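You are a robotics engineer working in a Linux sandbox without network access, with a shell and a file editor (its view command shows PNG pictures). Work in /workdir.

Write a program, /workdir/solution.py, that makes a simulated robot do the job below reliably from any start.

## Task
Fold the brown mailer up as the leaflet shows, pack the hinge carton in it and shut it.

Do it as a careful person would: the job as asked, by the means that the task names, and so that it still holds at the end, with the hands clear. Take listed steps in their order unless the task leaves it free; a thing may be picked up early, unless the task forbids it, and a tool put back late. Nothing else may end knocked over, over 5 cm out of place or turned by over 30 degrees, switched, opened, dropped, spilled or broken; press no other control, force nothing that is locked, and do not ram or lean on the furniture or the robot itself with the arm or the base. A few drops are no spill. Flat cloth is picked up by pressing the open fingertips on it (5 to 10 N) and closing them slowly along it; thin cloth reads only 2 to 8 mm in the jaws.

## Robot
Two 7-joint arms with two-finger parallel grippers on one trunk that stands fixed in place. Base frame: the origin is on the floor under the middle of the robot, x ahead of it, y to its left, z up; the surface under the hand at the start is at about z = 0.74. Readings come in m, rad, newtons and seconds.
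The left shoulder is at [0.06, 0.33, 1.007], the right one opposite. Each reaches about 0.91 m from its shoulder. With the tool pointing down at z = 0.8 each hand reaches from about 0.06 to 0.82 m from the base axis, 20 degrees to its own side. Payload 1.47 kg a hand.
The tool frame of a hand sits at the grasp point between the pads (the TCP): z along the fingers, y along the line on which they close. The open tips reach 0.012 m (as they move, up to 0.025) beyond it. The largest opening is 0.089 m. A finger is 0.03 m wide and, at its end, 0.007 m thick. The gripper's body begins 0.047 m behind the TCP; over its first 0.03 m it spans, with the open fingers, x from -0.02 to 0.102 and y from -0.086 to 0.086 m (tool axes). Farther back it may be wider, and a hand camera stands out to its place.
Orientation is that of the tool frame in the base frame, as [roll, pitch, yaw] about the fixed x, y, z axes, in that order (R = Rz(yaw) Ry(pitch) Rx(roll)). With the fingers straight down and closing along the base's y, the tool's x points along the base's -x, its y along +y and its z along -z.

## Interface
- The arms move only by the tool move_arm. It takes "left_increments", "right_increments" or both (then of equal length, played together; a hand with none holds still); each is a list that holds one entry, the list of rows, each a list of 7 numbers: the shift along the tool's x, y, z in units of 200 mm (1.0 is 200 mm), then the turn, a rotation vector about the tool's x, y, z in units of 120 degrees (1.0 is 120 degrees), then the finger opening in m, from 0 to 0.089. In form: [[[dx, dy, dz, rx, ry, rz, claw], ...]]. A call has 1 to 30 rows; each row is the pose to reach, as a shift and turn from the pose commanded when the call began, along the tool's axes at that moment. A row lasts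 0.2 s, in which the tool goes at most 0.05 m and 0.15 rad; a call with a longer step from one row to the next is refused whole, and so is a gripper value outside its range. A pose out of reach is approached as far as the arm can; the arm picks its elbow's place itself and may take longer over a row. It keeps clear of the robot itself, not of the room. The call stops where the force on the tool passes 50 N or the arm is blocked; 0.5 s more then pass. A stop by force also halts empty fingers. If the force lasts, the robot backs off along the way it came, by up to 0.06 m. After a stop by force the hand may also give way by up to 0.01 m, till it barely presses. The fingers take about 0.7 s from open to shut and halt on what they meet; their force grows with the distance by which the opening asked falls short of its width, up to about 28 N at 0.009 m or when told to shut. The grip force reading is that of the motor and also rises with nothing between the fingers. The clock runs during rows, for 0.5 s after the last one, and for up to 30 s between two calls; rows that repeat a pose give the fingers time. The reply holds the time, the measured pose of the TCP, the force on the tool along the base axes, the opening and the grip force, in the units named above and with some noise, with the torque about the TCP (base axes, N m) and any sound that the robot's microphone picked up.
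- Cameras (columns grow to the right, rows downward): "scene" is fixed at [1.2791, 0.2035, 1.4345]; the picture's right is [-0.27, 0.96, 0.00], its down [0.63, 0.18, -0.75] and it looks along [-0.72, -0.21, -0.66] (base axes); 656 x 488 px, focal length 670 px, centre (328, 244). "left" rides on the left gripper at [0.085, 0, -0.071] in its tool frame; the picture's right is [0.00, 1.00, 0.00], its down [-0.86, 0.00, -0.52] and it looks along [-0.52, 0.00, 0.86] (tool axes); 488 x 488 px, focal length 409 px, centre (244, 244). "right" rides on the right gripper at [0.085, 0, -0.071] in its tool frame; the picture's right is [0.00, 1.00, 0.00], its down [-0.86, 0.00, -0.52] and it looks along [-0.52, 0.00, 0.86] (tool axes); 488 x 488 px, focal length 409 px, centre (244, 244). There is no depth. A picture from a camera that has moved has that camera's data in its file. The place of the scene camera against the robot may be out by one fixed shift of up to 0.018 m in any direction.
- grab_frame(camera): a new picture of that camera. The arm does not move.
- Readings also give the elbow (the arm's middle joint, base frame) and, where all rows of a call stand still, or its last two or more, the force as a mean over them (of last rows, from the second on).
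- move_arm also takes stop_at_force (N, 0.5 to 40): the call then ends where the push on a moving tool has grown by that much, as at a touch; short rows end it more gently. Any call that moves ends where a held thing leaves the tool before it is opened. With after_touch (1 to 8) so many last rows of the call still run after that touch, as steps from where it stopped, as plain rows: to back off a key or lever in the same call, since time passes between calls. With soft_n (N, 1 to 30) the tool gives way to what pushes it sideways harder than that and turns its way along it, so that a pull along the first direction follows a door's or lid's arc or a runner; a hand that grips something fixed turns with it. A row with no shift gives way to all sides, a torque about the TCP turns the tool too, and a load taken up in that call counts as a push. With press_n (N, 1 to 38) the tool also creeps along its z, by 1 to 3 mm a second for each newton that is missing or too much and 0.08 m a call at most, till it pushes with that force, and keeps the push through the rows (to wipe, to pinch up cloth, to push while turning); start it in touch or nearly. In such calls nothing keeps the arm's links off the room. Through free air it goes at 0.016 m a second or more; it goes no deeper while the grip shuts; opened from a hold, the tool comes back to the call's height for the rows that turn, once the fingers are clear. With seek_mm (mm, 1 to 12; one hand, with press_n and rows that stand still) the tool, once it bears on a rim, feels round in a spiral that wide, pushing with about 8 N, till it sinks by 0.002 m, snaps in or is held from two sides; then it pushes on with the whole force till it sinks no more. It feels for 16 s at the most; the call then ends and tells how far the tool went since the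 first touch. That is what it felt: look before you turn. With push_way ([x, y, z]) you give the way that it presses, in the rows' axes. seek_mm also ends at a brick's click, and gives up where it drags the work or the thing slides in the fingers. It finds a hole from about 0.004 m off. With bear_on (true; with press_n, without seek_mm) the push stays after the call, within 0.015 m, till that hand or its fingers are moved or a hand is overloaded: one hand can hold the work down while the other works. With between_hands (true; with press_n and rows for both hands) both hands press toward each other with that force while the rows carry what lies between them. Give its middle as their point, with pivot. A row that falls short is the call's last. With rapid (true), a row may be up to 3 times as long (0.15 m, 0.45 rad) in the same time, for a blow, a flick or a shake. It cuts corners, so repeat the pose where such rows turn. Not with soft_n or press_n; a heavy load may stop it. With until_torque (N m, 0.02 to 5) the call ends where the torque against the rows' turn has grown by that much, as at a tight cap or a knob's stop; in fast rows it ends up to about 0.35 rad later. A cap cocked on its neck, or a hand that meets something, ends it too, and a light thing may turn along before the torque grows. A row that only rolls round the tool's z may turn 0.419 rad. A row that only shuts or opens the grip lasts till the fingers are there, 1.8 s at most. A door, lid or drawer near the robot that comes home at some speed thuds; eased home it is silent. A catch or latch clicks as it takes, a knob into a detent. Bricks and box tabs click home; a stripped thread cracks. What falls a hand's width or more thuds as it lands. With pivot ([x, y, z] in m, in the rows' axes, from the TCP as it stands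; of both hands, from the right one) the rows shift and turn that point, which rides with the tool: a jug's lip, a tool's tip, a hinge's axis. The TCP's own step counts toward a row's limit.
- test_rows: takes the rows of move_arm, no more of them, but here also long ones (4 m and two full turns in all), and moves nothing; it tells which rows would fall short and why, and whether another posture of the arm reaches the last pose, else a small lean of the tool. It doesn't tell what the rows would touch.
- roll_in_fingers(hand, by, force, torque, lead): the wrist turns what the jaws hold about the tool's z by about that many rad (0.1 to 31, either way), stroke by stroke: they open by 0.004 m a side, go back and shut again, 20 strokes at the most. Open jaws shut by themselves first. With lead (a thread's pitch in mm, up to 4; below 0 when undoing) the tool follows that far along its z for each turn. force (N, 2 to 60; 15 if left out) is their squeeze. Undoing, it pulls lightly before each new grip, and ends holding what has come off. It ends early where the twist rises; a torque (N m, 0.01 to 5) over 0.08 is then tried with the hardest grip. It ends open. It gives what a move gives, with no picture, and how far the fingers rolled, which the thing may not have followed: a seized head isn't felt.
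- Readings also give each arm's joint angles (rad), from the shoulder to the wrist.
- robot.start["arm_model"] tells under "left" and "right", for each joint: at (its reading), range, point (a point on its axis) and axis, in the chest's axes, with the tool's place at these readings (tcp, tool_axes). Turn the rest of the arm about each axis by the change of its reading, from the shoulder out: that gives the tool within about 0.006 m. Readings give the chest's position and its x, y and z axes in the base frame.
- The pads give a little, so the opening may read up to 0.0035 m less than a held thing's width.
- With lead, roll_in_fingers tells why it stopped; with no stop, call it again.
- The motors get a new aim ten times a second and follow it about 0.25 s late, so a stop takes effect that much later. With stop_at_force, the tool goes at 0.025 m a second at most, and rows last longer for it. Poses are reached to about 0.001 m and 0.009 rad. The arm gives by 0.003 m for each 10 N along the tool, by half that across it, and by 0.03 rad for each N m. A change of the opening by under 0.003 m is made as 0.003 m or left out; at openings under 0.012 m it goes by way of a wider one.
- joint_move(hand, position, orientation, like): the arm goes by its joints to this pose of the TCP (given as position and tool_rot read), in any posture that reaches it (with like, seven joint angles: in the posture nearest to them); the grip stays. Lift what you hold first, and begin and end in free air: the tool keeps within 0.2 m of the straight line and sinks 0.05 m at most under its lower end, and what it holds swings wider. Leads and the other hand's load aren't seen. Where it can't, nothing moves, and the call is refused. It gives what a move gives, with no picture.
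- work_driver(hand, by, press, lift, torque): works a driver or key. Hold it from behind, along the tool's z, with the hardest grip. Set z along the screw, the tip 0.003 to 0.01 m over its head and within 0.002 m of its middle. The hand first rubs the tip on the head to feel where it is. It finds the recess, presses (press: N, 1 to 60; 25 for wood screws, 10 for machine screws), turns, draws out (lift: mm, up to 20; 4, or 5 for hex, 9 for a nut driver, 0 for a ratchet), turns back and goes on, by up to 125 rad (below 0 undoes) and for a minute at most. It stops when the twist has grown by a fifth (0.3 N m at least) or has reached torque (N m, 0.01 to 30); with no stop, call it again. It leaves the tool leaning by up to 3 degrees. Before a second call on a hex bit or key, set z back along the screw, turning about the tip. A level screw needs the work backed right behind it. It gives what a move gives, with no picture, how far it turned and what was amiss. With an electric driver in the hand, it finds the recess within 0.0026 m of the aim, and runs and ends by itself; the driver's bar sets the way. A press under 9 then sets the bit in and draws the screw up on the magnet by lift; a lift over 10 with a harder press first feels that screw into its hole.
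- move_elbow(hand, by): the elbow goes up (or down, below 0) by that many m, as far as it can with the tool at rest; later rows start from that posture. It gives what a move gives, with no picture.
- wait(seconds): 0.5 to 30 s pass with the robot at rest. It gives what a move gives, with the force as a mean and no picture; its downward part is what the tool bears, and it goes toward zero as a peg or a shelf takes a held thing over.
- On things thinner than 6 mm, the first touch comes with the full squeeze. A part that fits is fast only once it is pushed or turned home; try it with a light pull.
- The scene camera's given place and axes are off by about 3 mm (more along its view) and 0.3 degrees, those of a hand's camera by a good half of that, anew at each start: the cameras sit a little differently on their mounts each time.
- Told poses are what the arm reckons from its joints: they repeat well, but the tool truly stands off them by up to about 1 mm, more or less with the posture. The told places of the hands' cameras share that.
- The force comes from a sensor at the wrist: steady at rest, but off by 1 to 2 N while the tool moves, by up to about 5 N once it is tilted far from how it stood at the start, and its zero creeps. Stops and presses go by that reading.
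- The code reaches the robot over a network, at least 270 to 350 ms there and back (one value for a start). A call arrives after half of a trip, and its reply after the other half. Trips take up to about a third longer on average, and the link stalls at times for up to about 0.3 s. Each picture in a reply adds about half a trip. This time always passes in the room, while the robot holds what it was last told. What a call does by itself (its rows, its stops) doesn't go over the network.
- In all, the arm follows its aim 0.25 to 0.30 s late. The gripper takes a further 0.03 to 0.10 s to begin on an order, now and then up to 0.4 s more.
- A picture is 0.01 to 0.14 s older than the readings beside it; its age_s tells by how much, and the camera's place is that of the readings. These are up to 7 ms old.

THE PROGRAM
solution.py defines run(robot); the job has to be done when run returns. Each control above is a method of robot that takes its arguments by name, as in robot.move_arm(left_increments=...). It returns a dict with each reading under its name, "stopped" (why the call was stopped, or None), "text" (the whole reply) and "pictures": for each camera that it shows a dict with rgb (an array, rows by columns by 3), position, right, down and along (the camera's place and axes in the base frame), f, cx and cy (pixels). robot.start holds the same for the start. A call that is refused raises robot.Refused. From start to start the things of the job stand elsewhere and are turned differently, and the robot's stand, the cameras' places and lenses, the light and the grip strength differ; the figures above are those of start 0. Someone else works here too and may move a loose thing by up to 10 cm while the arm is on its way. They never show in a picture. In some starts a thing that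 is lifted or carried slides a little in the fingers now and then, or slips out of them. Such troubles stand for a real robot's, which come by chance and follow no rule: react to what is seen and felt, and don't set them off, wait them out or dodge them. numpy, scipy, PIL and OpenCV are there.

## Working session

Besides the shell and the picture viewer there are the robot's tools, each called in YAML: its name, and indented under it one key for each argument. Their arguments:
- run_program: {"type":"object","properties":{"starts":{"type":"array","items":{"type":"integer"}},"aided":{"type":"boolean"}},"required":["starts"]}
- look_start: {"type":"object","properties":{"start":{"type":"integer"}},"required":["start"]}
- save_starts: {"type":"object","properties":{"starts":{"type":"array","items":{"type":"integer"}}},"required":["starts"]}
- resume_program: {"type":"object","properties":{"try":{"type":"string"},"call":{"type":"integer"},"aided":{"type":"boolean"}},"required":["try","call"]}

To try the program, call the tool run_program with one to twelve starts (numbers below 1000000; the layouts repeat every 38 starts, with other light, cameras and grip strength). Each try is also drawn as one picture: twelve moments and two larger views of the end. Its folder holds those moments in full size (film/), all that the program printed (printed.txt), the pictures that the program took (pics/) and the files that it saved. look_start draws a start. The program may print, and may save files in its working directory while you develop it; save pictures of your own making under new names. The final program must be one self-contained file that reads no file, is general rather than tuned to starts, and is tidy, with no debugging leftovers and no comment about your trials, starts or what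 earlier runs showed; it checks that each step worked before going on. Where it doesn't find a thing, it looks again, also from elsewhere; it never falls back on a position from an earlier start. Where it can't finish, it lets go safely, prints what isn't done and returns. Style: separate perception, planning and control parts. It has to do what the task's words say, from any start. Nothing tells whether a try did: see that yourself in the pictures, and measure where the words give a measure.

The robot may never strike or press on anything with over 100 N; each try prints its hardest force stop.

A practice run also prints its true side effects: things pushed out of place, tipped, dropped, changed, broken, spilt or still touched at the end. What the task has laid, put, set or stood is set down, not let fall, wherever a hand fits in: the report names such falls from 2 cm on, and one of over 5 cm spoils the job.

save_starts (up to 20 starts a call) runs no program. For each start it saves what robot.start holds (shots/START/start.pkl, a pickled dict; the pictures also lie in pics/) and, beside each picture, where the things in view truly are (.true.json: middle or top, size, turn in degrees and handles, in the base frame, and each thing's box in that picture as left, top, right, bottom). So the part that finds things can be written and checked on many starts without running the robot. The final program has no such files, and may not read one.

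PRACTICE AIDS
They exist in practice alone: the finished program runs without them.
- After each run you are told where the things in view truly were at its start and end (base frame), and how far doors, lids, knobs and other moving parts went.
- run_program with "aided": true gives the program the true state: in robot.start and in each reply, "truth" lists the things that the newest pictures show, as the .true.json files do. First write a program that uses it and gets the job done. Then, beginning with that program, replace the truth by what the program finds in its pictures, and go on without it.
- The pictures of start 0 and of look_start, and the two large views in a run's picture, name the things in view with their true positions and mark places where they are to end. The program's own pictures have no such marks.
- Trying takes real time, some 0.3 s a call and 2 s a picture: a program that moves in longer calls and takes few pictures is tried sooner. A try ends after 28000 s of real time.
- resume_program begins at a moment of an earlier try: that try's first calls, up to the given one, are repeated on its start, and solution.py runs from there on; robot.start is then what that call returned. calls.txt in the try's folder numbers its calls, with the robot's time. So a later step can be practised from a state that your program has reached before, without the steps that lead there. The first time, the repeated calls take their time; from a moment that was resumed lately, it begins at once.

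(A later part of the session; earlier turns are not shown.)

```bash
cd /workdir && cat src/a_geom.py src/e_strokes.py; cat dev/e18.py; cat mk.sh final.sh
```

```text
import contextlib
import functools
import itertools
import re

import cv2
import numpy as np
from scipy.linalg import block_diag
from scipy.spatial.transform import Rotation

# ----------------------------------------------------------------------------------------------
# Geometry. Lengths are in mm and angles in degrees; a pose is a 4 x 4 matrix.
# ----------------------------------------------------------------------------------------------

X, Y, Z = np.eye(3)


class Trouble(Exception):
    """Something that keeps a step of the job from being done."""


def sin(angle):
    return np.sin(np.radians(angle))


def cos(angle):
    return np.cos(np.radians(angle))


def wrap(angle, period=360.0):
    return (angle + period / 2) % period - period / 2


def unit(vector):
    vector = np.asarray(vector, float)
    return vector / np.linalg.norm(vector)


def pose(rotation=None, position=(0, 0, 0)):
    result = np.eye(4)
    if rotation is not None:
        result[:3, :3] = rotation
    result[:3, 3] = position
    return result


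def shift(vector):
    return pose(None, vector)


def turn(axis, angle, about=(0, 0, 0)):
    """The motion that turns things by `angle` about the line along the unit `axis` through `about`."""
    x, y, z = axis
    cross = np.array([[0, -z, y], [z, 0, -x], [-y, x, 0]], float)
    rotation = np.eye(3) + sin(angle) * cross + (1 - cos(angle)) * cross @ cross
    return pose(rotation, np.asarray(about, float) - rotation @ about)


def inverse(frame):
    return pose(frame[:3, :3].T, -frame[:3, :3].T @ frame[:3, 3])


def apply(frame, points):
    return np.asarray(points, float) @ frame[:3, :3].T + frame[:3, 3]


def axes(z, x):
    """The rotation whose z axis is along `z` and whose x axis is as near to `x` as can be."""
    z = unit(z)
    x = unit(np.asarray(x, float) - z * (z @ x))
    return np.column_stack([x, np.cross(z, x), z])


def rotation_vector(rotation):
    return Rotation.from_matrix(rotation).as_rotvec()


def blend(first, second, share):
    spin = rotation_vector(first[:3, :3].T @ second[:3, :3])
    return pose(first[:3, :3] @ Rotation.from_rotvec(spin * share).as_matrix(),
                first[:3, 3] + share * (second[:3, 3] - first[:3, 3]))


def steps(first, last, step):
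    """Evenly spaced values from `first` to `last`, both included, at most `step` apart."""
    return np.linspace(first, last, max(2, int(np.ceil(abs(last - first) / step)) + 1))


def heading(vector):
    return np.degrees(np.arctan2(vector[1], vector[0]))


def bearing(angle):
    return np.array([cos(angle), sin(angle), 0.0])


# ----------------------------------------------------------------------------------------------
# Planning, first part: the strokes of the fingers, as stops in the mailer's frame.
# ----------------------------------------------------------------------------------------------

JAW = 45.0
TIP_CORNERS = np.array([(sx * (8 + 7 * cos(t)), sy * PAD, 7 * sin(t) - 7)
                        for sx in (1, -1) for sy in (1, -1) for t in steps(0, 90, 15)]
                       + [(sx * 8.5, sy * 13, -8) for sx in (1, -1) for sy in (1, -1)])


def leaning(toward, lean):
    """The z axis of a tool whose top leans toward a level direction."""
    return -cos(lean) * Z - sin(lean) * unit(toward)


def drawn_back(one, distance, opening=None):
    return one[0] @ shift(-distance * Z), one[1] if opening is None else opening


def raised(one, height, opening=None):
    return shift(height * Z) @ one[0], one[1] if opening is None else opening


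def edge_at(point, way, lean, x, opening, offset):
    """Jaws that close along `way` and lean toward it; `offset` from their middle, the tip is at `point`."""
    rotation = axes(leaning(way, lean), x)
    return stop(point, rotation[:, 2], x, opening, (0, np.sign(rotation[:, 1] @ way) * offset, 0))


def poke(point, normal, z, x):
    """Shut fingers that touch a face with this outward normal, their middle over `point`."""
    depth = -(TIP_CORNERS @ (axes(z, x).T @ normal)).min()
    return stop(point + depth * normal, z, x)


def pin(point, toward, lean, x):
    """Shut fingers just over a spot of flat card on which they are to lean."""
    return poke(np.array([*point, CARD + 1.5]), Z, leaning(toward, lean), x)


def wall_grip(end, lean, flip=1, place=32.0):
    """Jaws shut on the front wall, near one end and leaning away from the other."""
    return stop(np.array([end * place, HALF_WIDTH, 18]), leaning(end * X, lean), flip * end * X, CARD)[0], 0.0


def wall_entry(mailer, grip, opening):
    """Open jaws come down over the front wall, which may lean outward."""
    aside = shift(30 * cos(mailer.angles['front']) * Y)
    return [(aside @ drawn_back(grip, distance)[0], opening) for distance in (120, 48, 0)]


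def front_blade(place, flip, y, z, lean=0.0):
    return edge_at(np.array([place, y, z]), Y, lean, flip * X, 0.0, -PAD)


def front_pry(place, flip, root, give, low):
    """Lifts the edge of the front wall by friction, far enough that it stays off the table afterwards."""
    radius = WALL - give
    return ([front_blade(place, flip, root + radius * cos(angle), radius * sin(angle) + low)
             for angle in (*steps(0, 24, 2.5), *steps(29, 70, 5))]
            + [front_blade(place, flip, root + WALL * cos(angle) + gap, WALL * sin(angle))
               for angle, gap in ((60, 3), (45, 8), (30, 16))])


def front_stroke(place, flip, sway, root=HALF_WIDTH):
    """Slips under the raised edge of the front wall and pushes the wall well past upright."""
    def blade(out, up, lean):
        frame, opening = front_blade(place, flip, root + out, up, lean)
        return turn(Y, sway, (place, 0, up)) @ frame, opening

    def under(angle):
        return blade(44 * cos(angle), CARD / 2 + 44 * sin(angle), np.interp(angle, [15, 45], [30, 45]))

    entry = [blade(out, up, 30) for out, up in ((64, 26), (60, 9), (54, 8.5), (51, 8.5), (48, 8.5), (45.5, 8.5))]
    angles = (*steps(10, 50, 5), *steps(57, 146, 7), 146, 146, *steps(132, 62, 14))
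    return entry + [under(angle) for angle in angles] + [raised(under(62), 90)]


def floor_tilt(grip):
    """Swings the floor up about the back wall's crease by the grip on the front wall."""
    return [(turn(X, angle, (0, -HALF_WIDTH, CARD / 2)) @ turn(X, -0.29 * angle, (0, HALF_WIDTH, CARD / 2)) @ grip[0],
             grip[1]) for angle in steps(0, 76, 5)]


def back_hook(mailer, place, flip, angle, load=1.0, gap=0.0):
    """Open jaws over the end of the tuck, with the back wall at this angle."""
    lid = mailer.angles['lid'] + load * np.interp(angle - mailer.angles['back'], [0, 45], [0, 8])
    panel = mailer.copy({'back': angle, 'lid': lid, 'tuck': 0.27 * lid}).panel('tuck')
    end = apply(panel, (place, TUCK_END, 0))
    point = end - (1.4 + gap) * Y - 20 * Z if panel[1, 1] > 0 else end + 20 * panel[:3, 1] + Y
    return edge_at(point, -Y, 7, flip * X, JAW, JAW / 2)


def back_stroke(mailer, place, flip):
    """Hooks the end of the tuck and draws the back wall, with the lid on it, well past upright."""
    begin = mailer.angles['back']
    entry = back_hook(mailer, place, flip, begin, gap=20)
    leave = back_hook(mailer, place, flip, 72, 0, 12)
    return ([raised(entry, 70), entry]
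            + [back_hook(mailer, place, flip, angle) for angle in (*steps(begin, 140, 5), 140)]
            + [back_hook(mailer, place, flip, angle, 0) for angle in steps(134, 72, 8)]
            + [leave, raised(leave, 70)])


def ear_poke(mailer, wall, end, angle, gap=0.0):
    side = 1 if wall == 'front' else -1
    sway = np.interp(angle, [0, 20, 60, 90, 120, 157], [0, 14, 10, 2, -3, -6]) if wall == 'back' else 0
    panel = mailer.panel(wall, mailer.angles[wall] + sway)
    out, inward, up = end * X, panel[:3, 2], side * panel[:3, 1]
    along, normal = cos(angle) * out + sin(angle) * inward, sin(angle) * out - cos(angle) * inward
    if wall == 'back':
        marks = [0, 60, 90, 120, 157]
        z = -unit(Z + np.interp(angle, marks, [0.72, 0.72, 0.68, 0.5, 0.3]) * out
                  + np.interp(angle, marks, [-0.1, 0.3, 0.45, 0.48, 0.5]) * Y)
    else:
        z = -unit(up + np.interp(angle, [100, 157], [0.45, 0.3]) * out)
    point = (apply(panel, (end * EAR_HINGE, side * HALF_WIDTH, CARD / 2)) + 23 * up
             + np.interp(angle, [0, 90, 146], [33, 31, 33]) * along + (CARD / 2 + gap) * normal)
    return poke(point, normal, z, out)


def ear_stroke(mailer, wall, end, top=172):
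    """Pushes an ear nearly flat against its wall, so that it springs back to square."""
    begin = max(0.0, mailer.angles[wall + ' ear', end] - 10)
    entry, leave = ear_poke(mailer, wall, end, begin, 8), ear_poke(mailer, wall, end, 75, 4)
    there = [ear_poke(mailer, wall, end, angle) for angle in (*steps(begin, top, 8), top)]
    back = [ear_poke(mailer, wall, end, angle) for angle in steps(145, 85, 15)]
    return [drawn_back(entry, 110), entry] + there, back + [leave, drawn_back(leave, 110)]


def side_blade(end, place, out, up, lean=0.0):
    return edge_at(np.array([end * out, place, up]), end * X, lean, Y, 0.0, -PAD)


def side_under(end, angle, radius=94.0, root=HALF_LENGTH):
    return side_blade(end, 25, root + radius * cos(angle), radius * sin(angle),
                      np.interp(angle, [7, 22, 85, 98], [0, 36, 42, 35]))


def side_lift(end, root=HALF_LENGTH, give=3.0, low=0.0):
    """Lifts the edge of a side by friction, leans in under it and pushes the outer wall upright."""
    length = SIDE_END - HALF_LENGTH - give
    there = [raised(side_under(end, angle, np.interp(angle, [0, 7, 22, 30], [length, length - 0.6, 95, 94]), root),
                    low * cos(angle)) for angle in (*steps(0, 22, 1.25), *steps(25, 98, 4))]
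    leave = side_under(end, 20, 122, root)
    return there, [side_under(end, angle, 94, root) for angle in steps(86, 22, 13)] + [leave, raised(leave, 90)]


def side_scoop(end):
    """Slips under a side that has been lifted before and pushes the outer wall upright again."""
    entry = side_under(end, 18, 122)
    return [raised(entry, 90), entry] + [side_under(end, angle) for angle in steps(18, 98, 6)]


def side_roll(end, root=HALF_LENGTH):
    """Rolls the inner wall over with one finger, and ends with open jaws down on both sides of the double wall."""
    stroke, way = [], end * X
    course = ([(roll, 0) for roll in steps(24, 78, 6)] + [(78, share) for share in steps(0.3, 1, 0.14)]
              + [(roll, 1) for roll in steps(78, 135, 4)])
    for roll, share in course:
        top = min(roll - 12, 95)
        panel = Mailer(0, 0, 0, {('outer', end): 90, ('top', end): top, ('inner', end): roll - top}).panel(('inner', end))
        lean = np.interp(roll, [20, 78, 110, 135], [32, 0, 8, 0])
        point = apply(panel, (end * (INNER_HINGE + np.interp(roll, [20, 78, 100, 135], [38, 30, 32, 46])),
                              np.interp(roll, [20, 78], [25, 13]), 0))
        if roll < 90 + lean:
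            point = point + PAD * (cos(lean) * way - sin(lean) * Z)
        opening = share * ((HALF_LENGTH + CARD / 2 - point @ way) / cos(lean) + np.interp(roll, [100, 135], [14, 2]))
        stroke.append(edge_at(point + (root - HALF_LENGTH) * way, way, lean, Y, opening, -opening / 2))
    return stroke + [side_vice(end, stroke[-1][1], up) for up in (14, 10, 6.5)]


def side_vice(end, opening, up=6.5):
    return edge_at(np.array([end * (HALF_LENGTH + CARD / 2), 13, up]), end * X, 0, Y, opening, opening / 2)


def side_top(end, up):
    return stop(np.array([end * (HALF_LENGTH - 3.3), 10, up]), -Z, Y)


def notch_finger(end, angle, depth):
    """Shut fingers on the slanted edge of a back ear, with the back wall at this angle."""
    up, out = cos(angle) * -Y + sin(angle) * Z, sin(angle) * Y + cos(angle) * Z
    corner = (end * EAR_HINGE, -HALF_WIDTH, CARD / 2) + (48 - 0.53 * depth) * out + (41.5 - 0.85 * depth) * up
    return stop(corner, leaning(Y, 8), Y, 0.0, (-8, 0, -7))


def notch_stroke(mailer, end):
    """Draws the back wall upright by an ear, and ends in the notch between that ear and the front one."""
    begin = mailer.angles['back']
    above = notch_finger(end, begin, -8)
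    return ([raised(above, 80), above] + [notch_finger(end, begin, depth) for depth in (-3, 0, 3)]
            + [notch_finger(end, angle, 6) for angle in steps(begin, 85, 3)])


def tuck_grip(mailer, end, angle, opening=0.0):
    """Jaws on the tuck from one side."""
    panel = mailer.panel('tuck', angle)
    return stop(apply(panel, (end * 46, TUCK_HINGE - 29, CARD / 2)), -end * X, -panel[:3, 1], CARD)[0], opening


def tuck_stroke(mailer, end, top=112):
    """Comes at the tuck from the side, grips it, and rolls it about its crease."""
    begin = mailer.angles['tuck']
    around, leave = tuck_grip(mailer, end, begin, 50), tuck_grip(mailer, end, 52, 30)
    return ([drawn_back(around, 90), around] + [tuck_grip(mailer, end, begin, gap) for gap in (35, 20, 10, 0, 0)],
            [tuck_grip(mailer, end, angle) for angle in (*steps(begin, top, 7), top)],
            [tuck_grip(mailer, end, angle) for angle in steps(top, 52, 8)] + [leave] * 3 + [drawn_back(leave, 90)])


def wing_jaw(mailer, end, angle, rise, share=0.0, gap=0.0):
    """From the side, a finger on a wing; with a `share` of 1 the other finger is behind the lid."""
    panel = mailer.panel('lid')
    out, up, inward = end * X, -panel[:3, 1], panel[:3, 2]
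    hinge = apply(panel, (end * WING_HINGE, LID_HINGE - 44, CARD / 2))
    point = (hinge + np.interp(angle, [0, 80, 172], [31, 30, 27]) * (cos(angle) * out + sin(angle) * inward)
             + (CARD / 2 + gap) * (sin(angle) * out - cos(angle) * inward) - PAD * (angle < 90) * inward)
    opening = share * ((point - hinge) @ inward + CARD / 2 + np.interp(angle, [100, 130], [10, 0]))
    z = -cos(rise) * out - sin(rise) * up
    rotation = axes(z, up)
    corner = (8, np.sign(rotation[:, 1] @ inward) * opening / 2, -7) - 7 * rotation.T @ out
    return stop(point, z, up, opening, corner)


def wing_stroke(mailer, end, rise):
    """Pushes a wing round and pinches it nearly flat against the lid, so that it springs back to square."""
    begin = max(0.0, mailer.angles['wing', end] - 15)
    entry, leave = wing_jaw(mailer, end, begin, rise, 0, 10), wing_jaw(mailer, end, 75, rise, 1.15, 8)
    there = ([wing_jaw(mailer, end, angle, rise) for angle in steps(begin, 80, 8)]
             + [wing_jaw(mailer, end, 80, rise, share) for share in steps(0.2, 1, 0.2)]
             + [wing_jaw(mailer, end, angle, rise, 1) for angle in (*steps(89, 176, 8), 176)])
    back = [wing_jaw(mailer, end, angle, rise, 1.15) for angle in steps(160, 85, 12)]
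    return [drawn_back(entry, 80), entry] + there, back + [leave, drawn_back(leave, 80)]


def carton_grip(carton, sign):
    """Jaws shut across a carton from above (base frame)."""
    return stop(carton.frame[:3, 3] + Z, -Z, sign * carton.frame[:3, 0], CARTON[1])[0], 0.0


def carton_touch(carton, place, facing, lean):
    """Shut fingers that point along the level `facing`, with a corner on the top of a carton (base frame)."""
    return stop(apply(carton.frame, (place, 0, CARTON[2] / 2)), leaning(-facing, lean), facing, 0.0, (-15, 0, 0))


def packing(flip):
    """Takes the carton over the front wall and onto the floor, tipped forward to keep the gripper off the lid."""
    grip = stop((CARTON[2] / 2 + 1) * Z, -Z, flip * X, CARTON[1])[0]

    def held(y, z, tilt=15, opening=0.0):
        return shift((0, y, z)) @ turn(X, -tilt, (0, CARTON[1] / 2, 0)) @ grip, opening

    inside = ((22, 64), (8, 49), (-3, 26), (-3, 16))
    return ([held(135, 10, 0), held(120, 35, 8), held(100, 65), held(60, 65)] + [held(*spot) for spot in inside],
            [held(-3, CARD - 1)],
            [held(-3, CARD, 15, 59)] * 4 + [held(*spot, 15, 59) for spot in (*inside[::-1], (70, 70), (90, 130))])


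def backstop(end, gap):
    """Shut fingers behind the back wall, leaning back and toward one end."""
    return poke(np.array([0, -HALF_WIDTH - CARD / 2 - 2 - gap, 38]), -Y, -unit((0.68 * end, -0.42, 0.6)), -Y)


def lid_vee(lid, tuck, flip, slack=0.0):
    """Jaws astride the tuck's crease: one fingertip is on the tuck and the other on the lid, or `slack` off it."""
    mailer = Mailer(0, 0, 0, {'back': 90, 'lid': lid, 'tuck': tuck})
    panel, lean = mailer.panel('lid'), np.interp(lid, [0, 66], [-24, 12])
    point = apply(mailer.panel('tuck'), (0, TUCK_HINGE - np.interp(lid, [0, 40, 66, 77], [29, 28, 23, 19]), 1.0))
    opening = (point - panel[:3, 3]) @ panel[:3, 2] / cos(lid - lean) + slack
    return edge_at(point, Y, lean, flip * X, opening, opening / 2)


def lid_finger(lid, flip):
    """Open jaws with one fingertip on the lid, and the other clear of the front wall."""
    point = apply(Mailer(0, 0, 0, {'back': 90, 'lid': lid}).panel('lid'), (0, TUCK_HINGE + 44, 0))
    opening = np.interp(lid, [77, 80], [48, 72])
    return edge_at(point, Y, np.interp(lid, [77, 83], [12, 0]), flip * X, opening, -opening / 2)


def lid_stroke(mailer, flip):
    """Bends the tuck, swings the lid down with the tuck behind the front wall, and presses the lid flush."""
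    def bent(lid):
        return np.interp(lid, [0, 25, 52, 66, 77], [100, 104, 127, 127, 115])

    begin, tuck = np.clip(mailer.angles['lid'], 0, 48), min(mailer.angles['tuck'], 70) - 10
    entry = [lid_vee(begin, angle, flip, np.interp(angle, [tuck, 92, 100], [22, 9, 4]))
             for angle in steps(tuck, bent(begin), 9)]
    return ([drawn_back(entry[0], 70)] + entry + [lid_vee(lid, bent(lid), flip, -1) for lid in steps(begin, 77, 3.5)],
            [lid_finger(lid, flip) for lid in (*steps(78, 83, 1), *steps(85, 93, 2))])
def run(robot):
    import contextlib
    with open('log.txt','w',buffering=1) as f, contextlib.redirect_stdout(f):
        j=practice(robot); j.arms.loud=True
        try: go(j); end='DONE '+show(j.mailer)
        except Trouble as e: end='GAVE UP %s'%e
        j.clear_off()
    print(end,[l.strip()[:110] for l in open('log.txt') if l.startswith('Trouble')])
#!/bin/sh
cd /workdir; cat src/[a-y]_*.py dev/aid.py dev/$1.py > solution.py; python -c "import solution"
#!/bin/sh
cd /workdir; cat src/[a-z]_*.py > solution.py; python -c "import solution"
```

```bash
cd /workdir && cat dev/aid.py; cat dev/lg.py; ls runs | tail -30; cat runs/048_start54/log.txt | cut -c1-260 | head -150
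```

```text
# ---------------- practice helpers
import pickle, json, time, traceback
np.set_printoptions(precision=1,suppress=True,linewidth=200)
TN={'front wall':'front','back wall':'back','lid':'lid','tuck flap':'tuck'}
for e_,w_ in ((1,'left'),(-1,'right')):
    for a_,b_ in (('front ear','front ear'),('back ear','back ear'),('outer wall','outer'),('wall top','top'),('inner wall','inner'),('lid wing','wing')): TN[w_+' '+a_]=(b_,e_)
def short(n): return n if isinstance(n,str) else ''.join(w[0] for w in n[0].split())+('+' if n[1]>0 else '-')
def show(m): return '(%.1f %.1f %.1f) '%(m.x,m.y,m.yaw)+' '.join('%s=%.0f'%(short(k),v) for k,v in m.angles.items() if abs(v)>2.5)
def from_truth(things,old=None):
    T={t['name'].replace('brown mailer ',''):t for t in things}
    m=old.copy() if old else Mailer(0,0,0)
    for k,t in T.items():
        if k in TN: m.angles[TN[k]]=t['now']
    m.tilt=None
    if 'brown mailer' in T:
        t=T['brown mailer']; m.x,m.y,m.yaw=t['centre'][0]*1000,t['centre'][1]*1000,wrap(t['yaw']+180); m.tilt=t['tilt']
    m.T=T
    return m
def true_things(T):
    l=T.get('mailer leaflet',{'centre':[0.65,-0.154,0.873],'yaw':180}); c=T.get('hinge carton')
    out={'leaflet':leaflet_at(l['centre'][0]*1e3,l['centre'][1]*1e3+95,wrap(l['yaw'],180))}
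    if c: out['carton']=Block(shift(np.array(c['centre'])*1e3)@turn(Z,c['yaw']),CARTON)
    return out
def first_truth(n):
    th=[]
    for c in ('scene','left','right'):
        d=json.load(open(f'/workdir/shots/{n%38}/pics/000_{c}.true.json')); th+=d if isinstance(d,list) else d.get('things',d)
    return th
class LoudEyes(Eyes):
    """the real eyes; logs them against the truth, if there is any, and keeps the pictures"""
    k=0; tag=''; true=None
    def views(s,names=CAMERAS):
        a=s.arms; a.truths=[]; a.pics={}; V=Eyes.views(s,names); pics={}
        for c,p in a.pics.items():
            p=dict(p); p['rgb']=cv2.imencode('.jpg',p['rgb'],[1,97,cv2.IMWRITE_JPEG_SAMPLING_FACTOR,0x111111])[1]; pics[c]=p
        s.rec=dict(pics=pics,truth=a.truths,tag=s.tag,bodies={h:a.body(h) for h in HANDS},tools={h:a.tool(h) for h in HANDS},joints={h:a.joints(h) for h in HANDS},openings={h:a.opening(h) for h in HANDS},errors=s.errors,doubts=s.doubts,leaflet=s.leaflet_state)
        s.k+=1; s.dump(); s.true=from_truth(a.truths,s.true); s.things=getattr(s,'things',{})|(true_things(s.true.T) if 'hinge carton' in s.true.T else {}); return V
    def dump(s,**info): pickle.dump(s.rec|info,open('look%02d.pkl'%(s.k-1),'wb'))
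    def diff(s,m):
        t=s.true; d=apply(inverse(t.frame),m.frame[:3,3]); return 'err %.1f %.1f %.1f'%(d[0],d[1],wrap(m.yaw-t.yaw)) if t.x else ''
    def refined(s,*a):
        r=Eyes.refined(s,*a); s.last='%.0f/%.2f/%.1f'%r[1:]; return r
    def calibrate(s,b,V):
        m=Eyes.calibrate(s,b,V); print('  calibrated',len(V),s.diff(m),s.errors,show(m)); return m
    def rim(s,V):
        r=Eyes.rim(s,V); print('  rim %.0f foot %.0f'%(r,s.leaflet_state[1])); return r
    def blank(s,V,near=None):
        m=Eyes.blank(s,V,near); print('  blank%d'%(s.k-1),m and s.diff(m),s.last); return m
    def mailer(s,V,e,changed,held):
        s.dump(expected=(e.x,e.y,e.yaw,e.angles),changed=list(changed),held=held); m=Eyes.mailer(s,V,e,changed,held); t=s.true
        if not m: print('  see%d NONE'%(s.k-1),s.last); return m
        print('  see%d t=%.0f'%(s.k-1,s.arms.reply['clock']),s.diff(m),s.last,' '.join('%s=%.0f'%(short(k),v)+('(%.0f)'%t.angles[k] if t.x else '') for k,v in m.angles.items() if k in changed or abs(v-e.angles[k])>4 or (t.x and abs(v-t.angles[k])>6)),'(%.0f %.0f %.0f)'%(m.x,m.y,m.yaw),'TILT %s'%t.tilt if t.tilt else ''); return m
    def carton(s,V,m):
        s.dump(carton=(m.x,m.y,m.yaw,m.angles)); c=Eyes.carton(s,V,m); t=s.things.get('carton'); f=lambda c:c and (c.frame[:3,3],round(heading(c.frame[:3,0])))
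        print('  carton%d'%(s.k-1),f(c),'true',f(t)); return c
class LoudArms(Arms):
    job=None; loud=False
    def picture(s,c):
        r=s.call(s.robot.grab_frame,camera=c); s.truths+=r.get('truth',[]); s.pics[c]=r['pictures'][c]
        if 'heard' in r: print('   HEARD in picture',r['heard'])
        return s.pics[c]
    def st(s,h):
        m=s.job.mailer; I=inverse(m.frame); T=s.tool(h); g=s.opening(h); txt=s.reply['text']; extra=''
        if 'heard' in s.reply: extra+=' HEARD '+str(s.reply['heard'])
        for w in ('short',):
            if w in txt: extra+=' ['+txt[max(0,txt.find(w)-40):txt.find(w)+40].replace('\n',' ')+']'
        return '%s%s F%s g%.1f'%(h[0],apply(I@T,(0,0,finger_reach(g))),I[:3,:3]@s.force(h),g)+('/%.0fN'%s.reply[h+'_finger_force'] if 5<g<50 else '')+(' STOP '+s.reply['stopped'][:80] if s.reply['stopped'] else '')+extra
    def play(s,h,rows,**o):
        k=s.kinematics[h]; tr=k.follow(s.joints(h),[f for f,_ in thinned([s.told[h]]+rows)])
        r=Arms.play(s,h,rows,**o)
        if tr is not None and not r and s.job.mailer:
            dv=np.linalg.norm(k.forward(tr[-1])[1][3]-k.forward(s.joints(h))[1][3]); g=s.job.planner.room(s.body(h),('carton',))
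            if dv>25 or g<12: print('   ELBOW off %.0f room %.0f'%(dv,g),h,np.round(10*tr[-1]),np.round(10*s.joints(h)))
        if s.job.mailer and (s.loud or r or 'short' in s.reply['text'] or 'heard' in s.reply):
            d=''
            if 'truth' in s.reply:
                a=s.now(); ch={k:v for k,v in a.angles.items() if abs(v-s.last.get(k,0))>1.5}; s.last|=ch
                d='box %s %.0f t%s '%(apply(inverse(s.job.mailer.frame),a.frame[:3,3])[:2],wrap(a.yaw-s.job.mailer.yaw),a.tilt)+' '.join('%s=%.0f'%(short(k),v) for k,v in ch.items())
            print('   %.0f'%s.reply['clock'],s.st(h),d)
        return r
    last={}
    seen=None
    def now(s):
        s.seen=from_truth(s.reply.get('truth',[]),s.seen or s.job.mailer); return s.seen
def chunks(job,hand,stops,n):
    for a in range(0,len(stops),n): job.stroke(hand,stops[a:a+n])
_rated=rated
def rated(options,rate):
    import sys
    r=_rated(options,rate); f=sys._getframe(1)
    if f.f_code.co_name=='best' and r[0]<0.9: print('   (%s rates %.2f)'%(f.f_back.f_code.co_name,r[0]))
    return r
def go(job,first=0,last=99):
    for k,(name,step,done) in enumerate(job.steps()):
        if first<=k<=last:
            keep(job,k); job.eyes.tag='%d %s'%(k,name); print('--',k,name,'t=%.0f'%job.arms.reply['clock']); job.carry_out(name,step,done)
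def practice(robot,state=None):
    """for resumed runs give the state file written by the earlier try"""
    arms=LoudArms(robot) if state is None else None
    if state:
        d=pickle.load(open(state,'rb')); robot.start['arm_model']=d['model']; arms=LoudArms(robot)
    job=Job(arms,LoudEyes(arms)); arms.job=job
    if state:
        arms.told=d['told']; job.mailer=Mailer(*d['mailer']); job.holds=d['holds']; job.latched=d['latched']; job.pressed=d['pressed']; job.planner.things={k:Block(*v) for k,v in d['things'].items()}
        job.eyes.errors,job.eyes.doubts,job.eyes.leaflet_state=d['eyes']; job.planner.rim=d['rim']
    else: job.survey()
    return job
def keep(job,k):
    m=job.mailer; e=job.eyes
    pickle.dump(dict(model=job.arms.robot.start['arm_model'],told=job.arms.told,mailer=(m.x,m.y,m.yaw,m.angles),holds=job.holds,latched=job.latched,pressed=job.pressed,things={k:(v.frame,2*v.half) for k,v in job.planner.things.items()},eyes=(e.errors,e.doubts,e.leaflet_state),rim=job.planner.rim,clock=job.arms.reply['clock']),open('state%02d.pkl'%k,'wb'))
"""short account of runs: repeated steps, troubles, poor looks"""
import sys,re,glob
for f in sorted(glob.glob('/workdir/runs/%s*/log.txt'%sys.argv[1])):
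    out=[]; step=''; worst=0
    for l in open(f):
        l=l.strip()
        if l.startswith('--'): step=l.split()[1]
        m=re.match(r'see\d+ t=\d+ err (\S+) (\S+) (\S+) (\d+)/(\S+)/(\S+) (.*)',l); bad=False
        if m:
            bad=max(abs(float(m[1])),abs(float(m[2])))>2.6 or abs(float(m[3]))>1 or float(m[5])<.66 or re.search(r'TILT ([2-9]|1\d)',l) is not None
            bad|=any(abs(int(a)-int(b))>7 for n,a,b in re.findall(r'(\S+)=(-?\d+)\((-?\d+)\)',l) if n[:2] not in('t+','t-','i+','i-'))
        if bad or 'NONE' in l or 'None' in l or l.startswith('Trouble') or 'STOP' in l and 'left the tool' not in l and 'changed by as much' not in l or 'ELBOW' in l or 'thud' in l or 'short' in l: out.append('[%s] %s'%(step,l[:130]))
    print(f.split('/')[-2],'clicks',open(f).read().count('click')); print('\n'.join('   '+o for o in out[:int(sys.argv[2]) if len(sys.argv)>2 else 12]))
045_start18
045_start31
045_start33
045_start9
046_start11
046_start12
046_start2
046_start22
046_start3
046_start9
047_start3
047_start31
047_start36
047_start37
047_start4
047_start5
047_start6
047_start7
048_start38
048_start39
048_start46
048_start48
048_start51
048_start52
048_start53
048_start54
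048_start55
048_start56
048_start57
048_start58
  blank0 err -2.9 0.8 -0.4 363/0.11/3.1
  blank1 err -1.5 -1.3 -0.4 1714/0.97/3.3
  blank2 err 0.6 1.0 -0.4 2196/0.98/3.3
  blank3 None 206/0.07/3.9
  blank4 None 63/0.02/3.9
  calibrated 11 err -0.5 -0.6 -0.3 {'scene': array([12.7,  7.5, 11.1,  0. ,  0.3, -0. ]), 'left': array([-0.7,  1.3,  0.1, -0.1, -0.1, -0.1]), 'right': array([-1. ,  1.9,  2.7, -0.1,  0. , -0. ])} (542.5 53.3 3.7) 
  rim 189 foot -203
  carton4 (array([848.5, -89.2, 753. ]), -132) true (array([849., -90., 753.]), -131)
-- 0 front wall t=33
   41 l[-121.4  334.9  347.3] F[-0.2 -0.1 -0.2] g0.0 box [0.5 0.6] 0 t0 
   46 r[-169.7 -423.2  346.9] F[ 0.2 -0.1  0.1] g0.0 box [0.5 0.6] 0 t0 
  see5 t=49 err -0.8 -0.1 -0.4 1549/0.98/0.8  (542 54 4) 
   53 r[ 30.6 -15.2   9.7] F[-0.9 -0.3  3.7] g0.0 box [0.5 0.6] 0 t0 
   55 r[ 30.6 -15.3   9.4] F[-1.9 -0.5 17.6] g0.0 box [0.5 0.6] 0 t0 
   56 r[ 30.6 -15.2   9.3] F[-7.2 -3.3 27.5] g0.0 box [0.5 0.6] 0 t0 
   58 r[ 30.5 -15.2   9.3] F[-3.3 -1.2 26.7] g0.0 box [0.5 0.6] 0 t0 
   60 l[30.1 90.4  4.2] F[-3.8  1.8  8.4] g0.0 box [0.5 0.6] 0 t0 
   62 l[ 29.8 117.2   9.2] F[-0.1  0.1 -0.2] g0.0 box [0.5 0.6] 0 t0 
   64 l[ 29.9 117.2   1.3] F[-0.2  0.6  1.4] g0.0 box [0.5 0.6] 0 t0 
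   65 l[ 30.6 108.2   1.5] F[-2.2  8.6  4.2] g0.0 box [0.5 0.6] 0 t0 
   66 l[ 30.7 107.8   1.5] F[-2.7 11.5  5.2] g0.0 box [0.5 0.6] 0 t0 
   68 l[ 30.7 107.2   1.3] F[-3.3 13.2  5.6] g0.0 box [ 1.5 -0.4] 0 t0 
   74 l[ 30.  115.7  25.4] F[ 0.1 -0.  -0.3] g0.0 box [ 1.3 -2.4] -1 t0 front=26
   80 l[30.9 24.9 30.9] F[-1.   5.1  0.7] g0.0 box [ 1.4 -1.4] -1 t0 front=134
   85 l[ 30.7  74.8 125.1] F[-0.3  1.  -0.1] g0.0 box [ 1.4 -1.4] -1 t0 front=72
   87 r[ 31.1 -22.3 127.8] F[-0.3  0.1 -0.1] g0.0 box [ 1.4 -1.4] -1 t0 
   90 l[ 30.2  83.7 133.4] F[-0.3  0.7 -0.3] g88.0 box [ 1.4 -1.4] -1 t0 
   95 r[ 30.8 -26.2 138.9] F[-0.2  0.2  0. ] g88.0 box [ 1.4 -1.4] -1 t0 
  see6 t=97 err -0.7 -1.1 0.4 2301/0.93/0.8 front=72(72) (543 51 3) 
-- 1 back wall's crease t=97
   104 l[-50.5 183.8 259.1] F[-0.1  0.2 -0.2] g43.7/0N box [0.7 1.1] -0 t0 
  see7 t=106 err -1.0 -0.1 0.5 852/0.98/1.1  (543 52 3) 
   111 l[-40.7  60.3  66.2] F[ 0.3 -0.5 -0.3] g43.7/0N box [0.7 1.1] -0 t0 
   114 l[-32.3  60.6  19.4] F[-0.3  0.   0.1] g43.7/0N box [0.7 1.1] -0 t0 
   117 l[-32.1  51.2  18.3] F[-0.1  0.4  0.1] g2.7 box [0.6 0.1] 1 t0 front=90
   123 l[-7.6 67.6 18.1] F[-0.1  0.3 -0.2] g3.2 box [-61.2  38.8] -93 t0 
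  see8 t=127 err 0.8 0.4 0.1 1719/0.89/0.8  (480 85 -90) 
   (break_back rates 0.72)
   131 r[177.1 -60.3 258.7] F[-0.2 -0.1  0.2] g0.0 box [-0.8 -0.4] -0 t0 
   136 r[ 55.  -74.6   9.2] F[-0.7  0.4  1. ] g0.0 box [-0.8 -0.4] -0 t0 
   138 r[ 55.8 -75.    7.1] F[ 0.8  0.3 14.8] g0.0 box [-0.8 -0.4] -0 t0 
   139 r[ 55.8 -75.    7. ] F[ 2.2 -3.3 25.1] g0.0 box [-0.8 -0.4] -0 t0 
   140 r[ 55.8 -75.    7. ] F[ 1.5 -0.9 24. ] g0.0 box [-0.8 -0.4] -0 t0 
   146 l[-31.7  33.5  66.8] F[-0.9  1.8  0.8] g3.2 box [ 0.2 -5.4] -0 t29 front=82 back=29 o+=3
   149 r[ 65.1 -80.2 123. ] F[-0.6  0.4  1. ] g0.0 box [-0.8 -6.4] -0 t28 
   151 l[-32.2  51.   18. ] F[-0.1  0.   0.1] g2.7 box [-0.8 -0.4] -0 t0 front=90 o+=1
   153 r[ 71.8 -83.1 131.7] F[-0.6  0.3  0.9] g87.6 box [-0.8  0.2] 0 t0 
  see9 t=157 err 1.0 0.0 -0.1 1337/0.73/0.9 back=27(27) (480 85 -90) 
-- 2 back wall t=157
   161 r[178.  -59.8 258.2] F[-0.2 -0.1 -0.2] g0.0 box [-1.   0.4] -0 t0 
   167 r[121.8  10.    9.3] F[-0.7 -0.3  0.6] g0.0 box [-1.   0.4] -0 t0 
   168 r[122.4   9.6   7.8] F[-1.1 -1.6 11.8] g0.0 box [-1.   0.4] -0 t0 
   169 r[122.4   9.6   7.7] F[ 0.6 -2.8 17.8] g0.0 box [-1.   0.4] -0 t0 
   172 l[-53.6  52.1 135.1] F[-0.2 -0.1  0.3] g19.9/0N box [-1.  -0.6] -0 t0 front=72
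   174 l[-53.8  51.9 137. ] F[-0.2  0.   0.3] g44.7/0N box [-1.  -0.6] -0 t0 
   187 l[ 34.6  75.3 144.7] F[-0.3 -0.7  0.2] g45.1/0N box [-1.   0.4] -0 t0 back=122 lid=6 tuck=2
   190 l[  35.4 -102.3  239. ] F[-0.3  0.   0.1] g44.7/0N box [-1.   0.4] -0 t0 back=64 lid=1
   192 l[  35.4 -103.8  249.9] F[-0.5  0.   0.1] g88.0 box [-1.   0.4] -0 t0 
  see10 t=194 err 0.3 -0.8 0.0 1856/0.73/0.9 front=73(72) back=64(64) (479 86 -90) 
-- 3 right back ear t=194
   198 l[-177.4  -59.2  259.3] F[-0.3 -0.2  0.1] g43.7/0N box [-0.3  0.8] -0 t0 
   202 l[-53.2  60.4  62.5] F[-0.3  0.2 -0.2] g43.7/0N box [-0.3  0.8] -0 t0 
   205 l[-32.7  60.   19. ] F[-0.5  0.1 -0.3] g43.7/0N box [-0.3  0.8] -0 t0 
   208 l[-32.8  51.6  18.1] F[-3.5 -0.5  0. ] g3.2 box [-0.3  0.8] -0 t0 front=90
   211 r[133.2  10.3 123.6] F[-0.6 -0.5  0.3] g0.0 box [0.7 0.8] -0 t0 
   215 l[-41.7  52.8  18.3] F[0.  0.1 0.3] g2.7 box [-9.3  1.8] -0 t0 back=62
   217 r[475.5 -80.8 359.1] F[-0.1 -0.1 -0.3] g88.0 box [0.6 0.6] -0 t0 
  see11 t=220 err 0.4 -1.1 0.0 1311/0.73/0.9  (480 95 -90) 
   224 r[176.7 -60.5 258.5] F[-0.1 -0.5 -0.1] g0.0 box [-0.4  0.6] -0 t0 
   233 r[ 52.9 -56.1  26. ] F[ 0.4 -0.4  0. ] g0.0 box [-1.4 -0.4] -0 t0 back=51 be+=167
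   236 r[170.3  -5.  118.7] F[-0.5 -0.8 -0.4] g0.0 box [-0.4  0.6] -0 t0 be+=88
   238 r[177.1  -1.1 128.1] F[-0.3 -1.  -0.3] g87.6 box [-0.4  0.6] 0 t0 
  see12 t=240 err 0.4 -0.9 -0.0 1263/0.80/1.0 back=51(51) be+=88(88) (480 95 -90) 
-- 4 right front ear t=240
   244 r[178.2 -60.  258.4] F[-0.1 -0.1 -0.2] g0.0 box [-0.4  0.6] 0 t0 
   253 r[54.  31.9 24.6] F[-0.4 -1.2 -0.1] g0.0 box [-0.4  0.6] 0 t0 fe+=170
   256 r[156.   25.9 124. ] F[-0.1 -0.5  0.1] g0.0 box [-0.4  0.6] 0 t0 fe+=89
   257 r[160.9  25.6 135.1] F[-0.3 -0.4 -0.1] g88.0 box [-0.4  0.6] 0 t0 
  see13 t=259 err 0.8 -0.3 -0.3 1244/0.73/0.9 fe+=91(89) (481 94 -90) 
-- 5 right outer wall t=259
   263 r[177.5 -60.3 258.2] F[-0.2 -0.2 -0.2] g0.0 box [-0.8  0.6] 0 t0 
   268 r[214.7  24.7   1.5] F[ 2.9 -5.8 13.5] g0.0 box [-0.8  0.6] 0 t0 
   270 r[210.5  25.    1.5] F[ 1.3 -1.2  3.2] g0.0 box [-0.8  0.6] 0 t0 
   271 r[199.6  25.3   1.7] F[ 3.6 -0.6  3.6] g0.0 box [-1.8  0.6] 0 t0 
   272 r[198.8  25.4   1.5] F[ 5.8 -0.4  3.8] g0.0 box [-2.8  0.6] 0 t0 
   273 r[198.4  25.4   1.5] F[ 6.1 -0.5  4. ] g0.0 box [-2.8  0.6] 0 t0 
   275 r[198.3  25.5   1.5] F[ 6.2 -0.8  4.1] g0.0 box [-2.8  0.6] 0 t0 
   276 r[197.9  25.7   1.5] F[ 7.  -1.5  4.8] g0.0 box [-3.8  0.6] 0 t0 
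   283 r[135.   25.1  80.6] F[ 1.1 -0.5  1.1] g0.0 box [-1.8  0.6] 0 t0 o+=44 t+=30 i+=12
   286 r[80.  24.8 89.6] F[ 0.5 -0.3  0.2] g0.0 box [-1.8  0.6] 0 t0 o+=87 t+=21 i+=6
   288 r[208.8  24.8 128. ] F[-0.4 -0.8  0. ] g0.0 box [-0.8  0.6] 0 t0 o+=42 t+=13 i+=1
   290 r[214.6  24.9 138.1] F[-0.2 -0.7  0. ] g88.0 box [-0.8  0.5] 0 t0 
  see14 t=294 err -0.1 -1.3 -0.0 1126/0.71/1.0 o+=43(42) t+=12(13) (480 95 -90) 
-- 6 left back ear t=294
   (wall_hold rates 0.60)
   299 r[179.1 -60.5 257.6] F[-0.2 -0.1  0. ] g22.1/0N box [0.1 0.4] -0 t0 
   303 r[30.  52.  65.6] F[-0.1 -0.3  0.1] g22.1/0N box [0.1 0.4] -0 t0 
   306 r[23.7 51.3 17.2] F[-0.  -0.1 -0.2] g22.1/0N box [0.1 0.4] -0 t0 
   308 r[24.1 51.5 17.7] F[ 0.2 -0.2 -0.1] g2.7 box [0.1 0.4] -0 t0 
   310 l[-82.3  51.1 126.5] F[-0.4 -0.1 -0.2] g19.9/0N box [ 0.1 -0.6] -0 t0 
   312 l[-82.8  51.4 127.1] F[-0.3 -0.1  0. ] g0.0 box [ 0.1 -0.6] -0 t0 
   320 l[-52.  -60.5  24.6] F[-0.9  0.5  0.5] g0.0 box [ 0.1 -0.6] -0 t0 back=45 be-=170
   323 l[-170.    -9.8  121. ] F[-0.5 -0.2 -0.3] g0.0 box [ 0.1 -0.6] -0 t0 be-=89
   325 l[-176.5   -5.5  129.9] F[-0.5 -0.2 -0.2] g88.0 box [ 0.1 -0.4] -0 t0 
  see15 NONE 649/0.39/1.0
  see16 t=333 err -0.2 -0.4 0.2 1144/0.85/1.0 back=46(46) be-=88(89) (480 95 -90) 
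-- 7 left front ear t=333
   338 l[-40.4  70.6 298.7] F[-0.  -0.3 -0.2] g0.0 box [ 0.2 -0.4] -0 t0 
   347 l[-53.1  31.7  24.2] F[-0.6 -0.7  0.1] g0.0 box [ 0.2 -0.4] -0 t0 fe-=172
   350 l[-155.8   26.3  124.8] F[-0.5  0.1 -0.1] g0.0 box [ 0.2 -0.4] -0 t0 fe-=90
   352 l[-159.7   25.5  135.7] F[-0.4  0.  -0.1] g87.6 box [ 0.2 -0.3] -0 t0 
  see17 NONE 562/0.34/1.1
  see18 t=360 err -0.4 -0.6 0.2 1129/0.85/1.0 fe-=88(90) (479 95 -90) 
-- 8 left outer wall t=360
   364 l[-39.1  70.3 298.7] F[0.3 0.1 0.3] g0.0 box [ 0.4 -0.6] -0 t0 
   368 l[-213.9   24.9   -3.7] F[-0.3 -0.1  0.2] g0.0 box [ 0.4 -0.6] -0 t0 
   370 l[-209.8   24.3   -4.6] F[0.1 0.1 0.3] g0.0 box [ 0.4 -0.6] -0 t0 
   372 l[-203.1   25.2   -4.2] F[-7.4  0.4  0.4] g0.0 box [4.4 1.3] -0 t1 
   373 l[-202.9   25.1   -4.1] F[-7.4  0.2  0.1] g0.0 box [5.4 1.3] -0 t1 
   374 l[-202.9   25.1   -4.1] F[-5.5  0.3  0.2] g0.0 box [5.4 1.3] 1 t1 
   381 l[-142.2   25.1   79.1] F[-3.1 -0.1  2.3] g0.0 box [1.4 0.4] -0 t0 back=47 o-=44 t-=18 i-=15
   384 l[-87.5  25.5  90.4] F[-1.6 -0.1  0.3] g0.0 box [ 0.4 -0.6] -0 t0 o-=87 t-=12 i-=8
   386 l[-215.5   24.7  127.7] F[-0.1 -0.4 -0.3] g0.0 box [ 0.4 -0.6] -0 t0 o-=41 t-=6 i-=4
   388 l[-221.5   24.8  138. ] F[-0.5 -0.6 -0.4] g87.6 box [ 0.4 -0.2] -0 t0 
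  see19 NONE 417/0.29/1.3
  see20 t=398 err 0.3 -0.3 0.1 1128/0.85/0.9 o-=41(41) t-=10(6) (480 95 -90) 
-- 9 right inner wall t=398
   405 r[33.  51.5 18.5] F[0.1 0.1 0.2] g2.7 box [ 8.7 -0.4] -0 t1 
  see21 NONE 1281/0.58/0.9
  see22 t=413 err 0.9 -0.4 -0.0 1115/0.84/0.9  (480 85 -90) 
   416 l[-41.   70.6 298. ] F[-0.1 -0.4  0.1] g0.0 box [-0.9 -0.4] -0 t0 
   425 l[-83.3  -2.8  41.9] F[-0.5 -7.2 17.6] g0.0 box [ 0.1 -0.4] -0 t0 back=86
   426 l[-83.3  -2.7  41.7] F[ 0.4 -1.4 16.4] g0.0 box [ 0.1 -0.4] -0 t1 be-=91
   427 l[-83.2  -2.7  41.7] F[-0.5 -3.5 20.8] g0.0 box [ 0.1 -0.4] -0 t0 
   430 r[ 39.8  51.4 136.1] F[ 0.1 -0.3 -0.1] g19.9/0N box [ 0.1 -0.4] -0 t0 
   432 r[ 42.3  51.9 147.7] F[-0.  -0.4  0.1] g88.0 box [ 0.1 -0.4] -0 t0 
  see23 t=434 err -0.1 -0.7 -0.2 1316/0.83/0.9 front=90(90) back=87(87) (479 85 -90) 
   438 r[177.4 -58.3 257.9] F[-0.1 -0.4 -0.2] g0.0 box [-0.9  0.7] 0 t0 
   446 r[81.3 25.4 88.4] F[ 0.6 -0.9  0.5] g0.0 box [-0.9  1.7] 0 t0 o+=89 t+=17 i+=3
   453 r[70.2 12.9 26.8] F[0.3 0.  2.3] g49.1/0N box [-0.9  1.7] 0 t0 be+=90 t+=99 i+=27
   455 r[68.5 13.5  7.3] F[ 0.6 -0.5  3.5] g44.1/1N box [-0.9  1.7] 0 t0 i+=50
   457 r[73.6 13.4  7.1] F[0.8 0.4 2.8] g31.5/1N box [-0.9  1.7] 0 t0 i+=57
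   460 r[76.5 12.6  5.7] F[-0.4  0.1 -0.1] g26.5/1N STOP stopped in row 1 (right hand): the held thing left the tool; the commanded pose  box [-0.9  1.7] 0 t0 t+=94 i+=68
   461 r[76.5 12.4  5.7] F[0.3 0.3 0.1] g26.5/0N STOP stopped in row 1 (right hand): the held thing left the tool; the commanded pose  box [-0.9  1.7] 0 t0 
   463 r[79.5 13.   7. ] F[-0.4 -0.  -0.5] g20.8/2N box [0.1 1.7] 0 t0 front=88 back=84 t+=82 i+=85
   464 r[81.5 13.4  7.6] F[ 0.3 -0.5 -0.5] g18.1/5N box [1.1 1.8] 0 t1 t+=77 i+=93 be-=89
   466 r[83.6 13.3  7.3] F[ 0.4 -0.2 -0.6] g13.7/4N box [1.1 1.8] 0 t0 t+=71 i+=104
   468 r[85.5 13.6  7.6] F[-0.4  0.1  0. ] g9.2/0N STOP stopped in row 1 (right hand): the held thing left the tool; the commanded pose  box [0.1 1.7] 0 t0 t+=80 i+=100
   469 r[85.6 13.6  7.4] F[ 0.1 -0.3  1.6] g9.2/2N HEARD click box [0.1 1.7] 0 t0 
   471 r[84.8 12.5  7.2] F[ 1.  -1.6  3.9] g9.2/26N box [0.1 0.7] 0 t0 
```

```bash
cd /workdir && cat runs/048_start54/log.txt | cut -c1-260 | sed -n '150,400p' | grep -v "^   [0-9]* [lr]\[" ; cat dev/v1.py dev/lk.py; ls runs/048_start54
```

```text
-- 10 left inner wall t=471
  see24 t=477 err 0.6 -0.9 -0.5 1126/0.70/1.0 back=87(88) (479 84 -91) 
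-- 11 right tab t=511
  see25 t=525 err -0.3 -1.7 0.1 1053/0.88/0.9 o+=89(89) t-=80(73) i-=100(107) (479 85 -90) 
-- 12 left tab t=525
  see26 t=541 err 0.7 -0.7 -0.0 1601/0.85/0.8 o-=90(89) (479 85 -90) 
-- 13 tuck t=541
  see27 t=547 err 0.8 0.3 0.1 1632/0.86/0.8  (480 85 -90) 
  see28 t=585 err 0.9 -0.4 0.1 1132/0.78/0.9 tuck=55(57) (479 85 -90) 
-- 14 left wing t=585
  see29 t=614 err 1.1 -0.5 0.0 952/0.68/0.9 w-=0(94) (479 85 -90) 
  see30 t=643 err 1.2 -0.4 0.1 1227/0.88/0.8 w-=97(99) (479 85 -90) 
-- 15 right wing t=643
  see31 t=685 err 0.1 -0.6 -0.2 977/0.86/0.9 w+=94(94) (478 86 -90) 
-- 16 packing t=685
  carton32 None true (array([849., -90., 753.]), -131)
   (outlook rates -inf)
Trouble with the packing: there is no room for the arms
  see33 t=711 err 0.5 -0.7 0.1 1785/0.71/0.8  (478 85 -90) 
  carton34 (array([848.7, -90.1, 753. ]), -129) true (array([849., -90., 753.]), -131)
  carton35 None true (array([849., -90., 753.]), -131)
   (outlook rates -inf)
Trouble with the packing: there is no room for the arms
  see36 t=740 err 0.8 -1.0 0.1 2271/0.90/0.7  (478 85 -90) 
  carton37 (array([849.3, -90.6, 753. ]), -129) true (array([849., -90., 753.]), -131)
  carton38 None true (array([849., -90., 753.]), -131)
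   (outlook rates -inf)
Trouble with the packing: there is no room for the arms
  see39 t=767 err 0.8 -0.9 0.0 2229/0.89/0.7  (478 85 -90) 
  carton40 (array([848.7, -90.1, 753. ]), -129) true (array([849., -90., 753.]), -131)
  carton41 None true (array([849., -90., 753.]), -131)
   (outlook rates -inf)
Trouble with the packing: there is no room for the arms
  see42 t=795 err 0.6 -0.7 0.0 2233/0.89/0.7  (478 85 -90) 
exec(open('/workdir/dev/lk.py').read())
from PIL import Image
run=sys.argv[1]; ims=[]
for k in sys.argv[2:]:
    d=load('/workdir/runs/%s/look%02d.pkl'%(run,int(k))); row=[]
    for c in ('scene','left','right'):
        im=d['pics'][c]['rgb'].copy(); cv2.putText(im,'%s %s %s'%(k,c,d['tag']),(5,15),0,0.5,(255,0,255),1); row.append(im)
    ims.append(np.hstack(row))
im=np.vstack(ims); Image.fromarray(im).resize((int(im.shape[1]*.8),int(im.shape[0]*.8)),Image.LANCZOS).save('/workdir/pics/m.png')
import sys; sys.path.insert(0,'/workdir')
_n=__name__; __name__='lk'
exec(open('/workdir/dev/fake.py').read())
def load(f):
    d=pickle.load(open(f,'rb'))
    for p in d['pics'].values(): p['rgb']=cv2.imdecode(p['rgb'],1)
    return d
def looks(run): return sorted(glob.glob('/workdir/runs/%s/look*.pkl'%run),key=lambda f:int(re.findall(r'\d+',f)[-1]))
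class Rec:
    def __init__(s,d): s.d=d
    def body(s,h): return s.d['bodies'][h]
def views_of(d,cams=('scene','left','right')): return [View(c,d['pics'][c],Rec(d)) for c in cams]
NAMES=list(PANELS)
E0={c:np.zeros(6) for c in ('scene','left','right')}
def draw(fig,state,view,errors,reach=2.0,zoom=1):
    im=view.colour.astype(np.uint8).copy(); im[np.isnan(view.tints['brown'])]//=2; im[np.isnan(view.tints['brown']),2]+=60
    im=cv2.resize(im,None,fx=zoom,fy=zoom,interpolation=cv2.INTER_CUBIC)
    e=Edges(fig,state,view,errors,reach)
    for p,b,k,c,s in zip(e.points,e.bare,e.known,e.contrast,e.support):
        px=(view.centre+view.focal*p[:2]/p[2]+.5)*zoom-.5
        col=(128,128,128) if not k else ((0,255,0) if c>.5 else (255,255,0) if s>.5 else (255,0,0)) if b else ((0,255,255) if s>.5 else (255,0,255))
        cv2.circle(im,tuple((px*16).round().astype(int)),20,col,-1,cv2.LINE_AA,4)
    return im
def save(rows,scale=1):
    from PIL import Image
    rows=[np.hstack(r) for r in rows]; w=max(r.shape[1] for r in rows)
    im=np.vstack([np.pad(r,((0,0),(0,w-r.shape[1]),(0,0))) for r in rows]); Image.fromarray(im).resize((int(im.shape[1]*scale),int(im.shape[0]*scale)),Image.LANCZOS).save('/workdir/pics/m.png')
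calls.txt
film
film.png
log.txt
look00.pkl
look01.pkl
look02.pkl
look03.pkl
look04.pkl
look05.pkl
look06.pkl
look07.pkl
look08.pkl
look09.pkl
look10.pkl
look11.pkl
look12.pkl
look13.pkl
look14.pkl
look15.pkl
look16.pkl
look17.pkl
look18.pkl
look19.pkl
look20.pkl
look21.pkl
look22.pkl
look23.pkl
look24.pkl
look25.pkl
look26.pkl
look27.pkl
look28.pkl
look29.pkl
look30.pkl
look31.pkl
look32.pkl
look33.pkl
look34.pkl
look35.pkl
look36.pkl
look37.pkl
look38.pkl
look39.pkl
look40.pkl
look41.pkl
look42.pkl
pics
printed.txt
solution.py
state00.pkl
state01.pkl
state02.pkl
state03.pkl
state04.pkl
state05.pkl
state06.pkl
state07.pkl
state08.pkl
state09.pkl
state10.pkl
state11.pkl
state12.pkl
state13.pkl
state14.pkl
state15.pkl
state16.pkl
```

```bash
cd /workdir && OMP_NUM_THREADS=1 python dev/v1.py 048_start54 3 15 32
```

```text
Traceback (most recent call last):
  File "/workdir/dev/v1.py", line 7, in <module>
    im=d['pics'][c]['rgb'].copy(); cv2.putText(im,'%s %s %s'%(k,c,d['tag']),(5,15),0,0.5,(255,0,255),1); row.append(im)
       ~~~~~~~~~^^^
KeyError: 'left'
```

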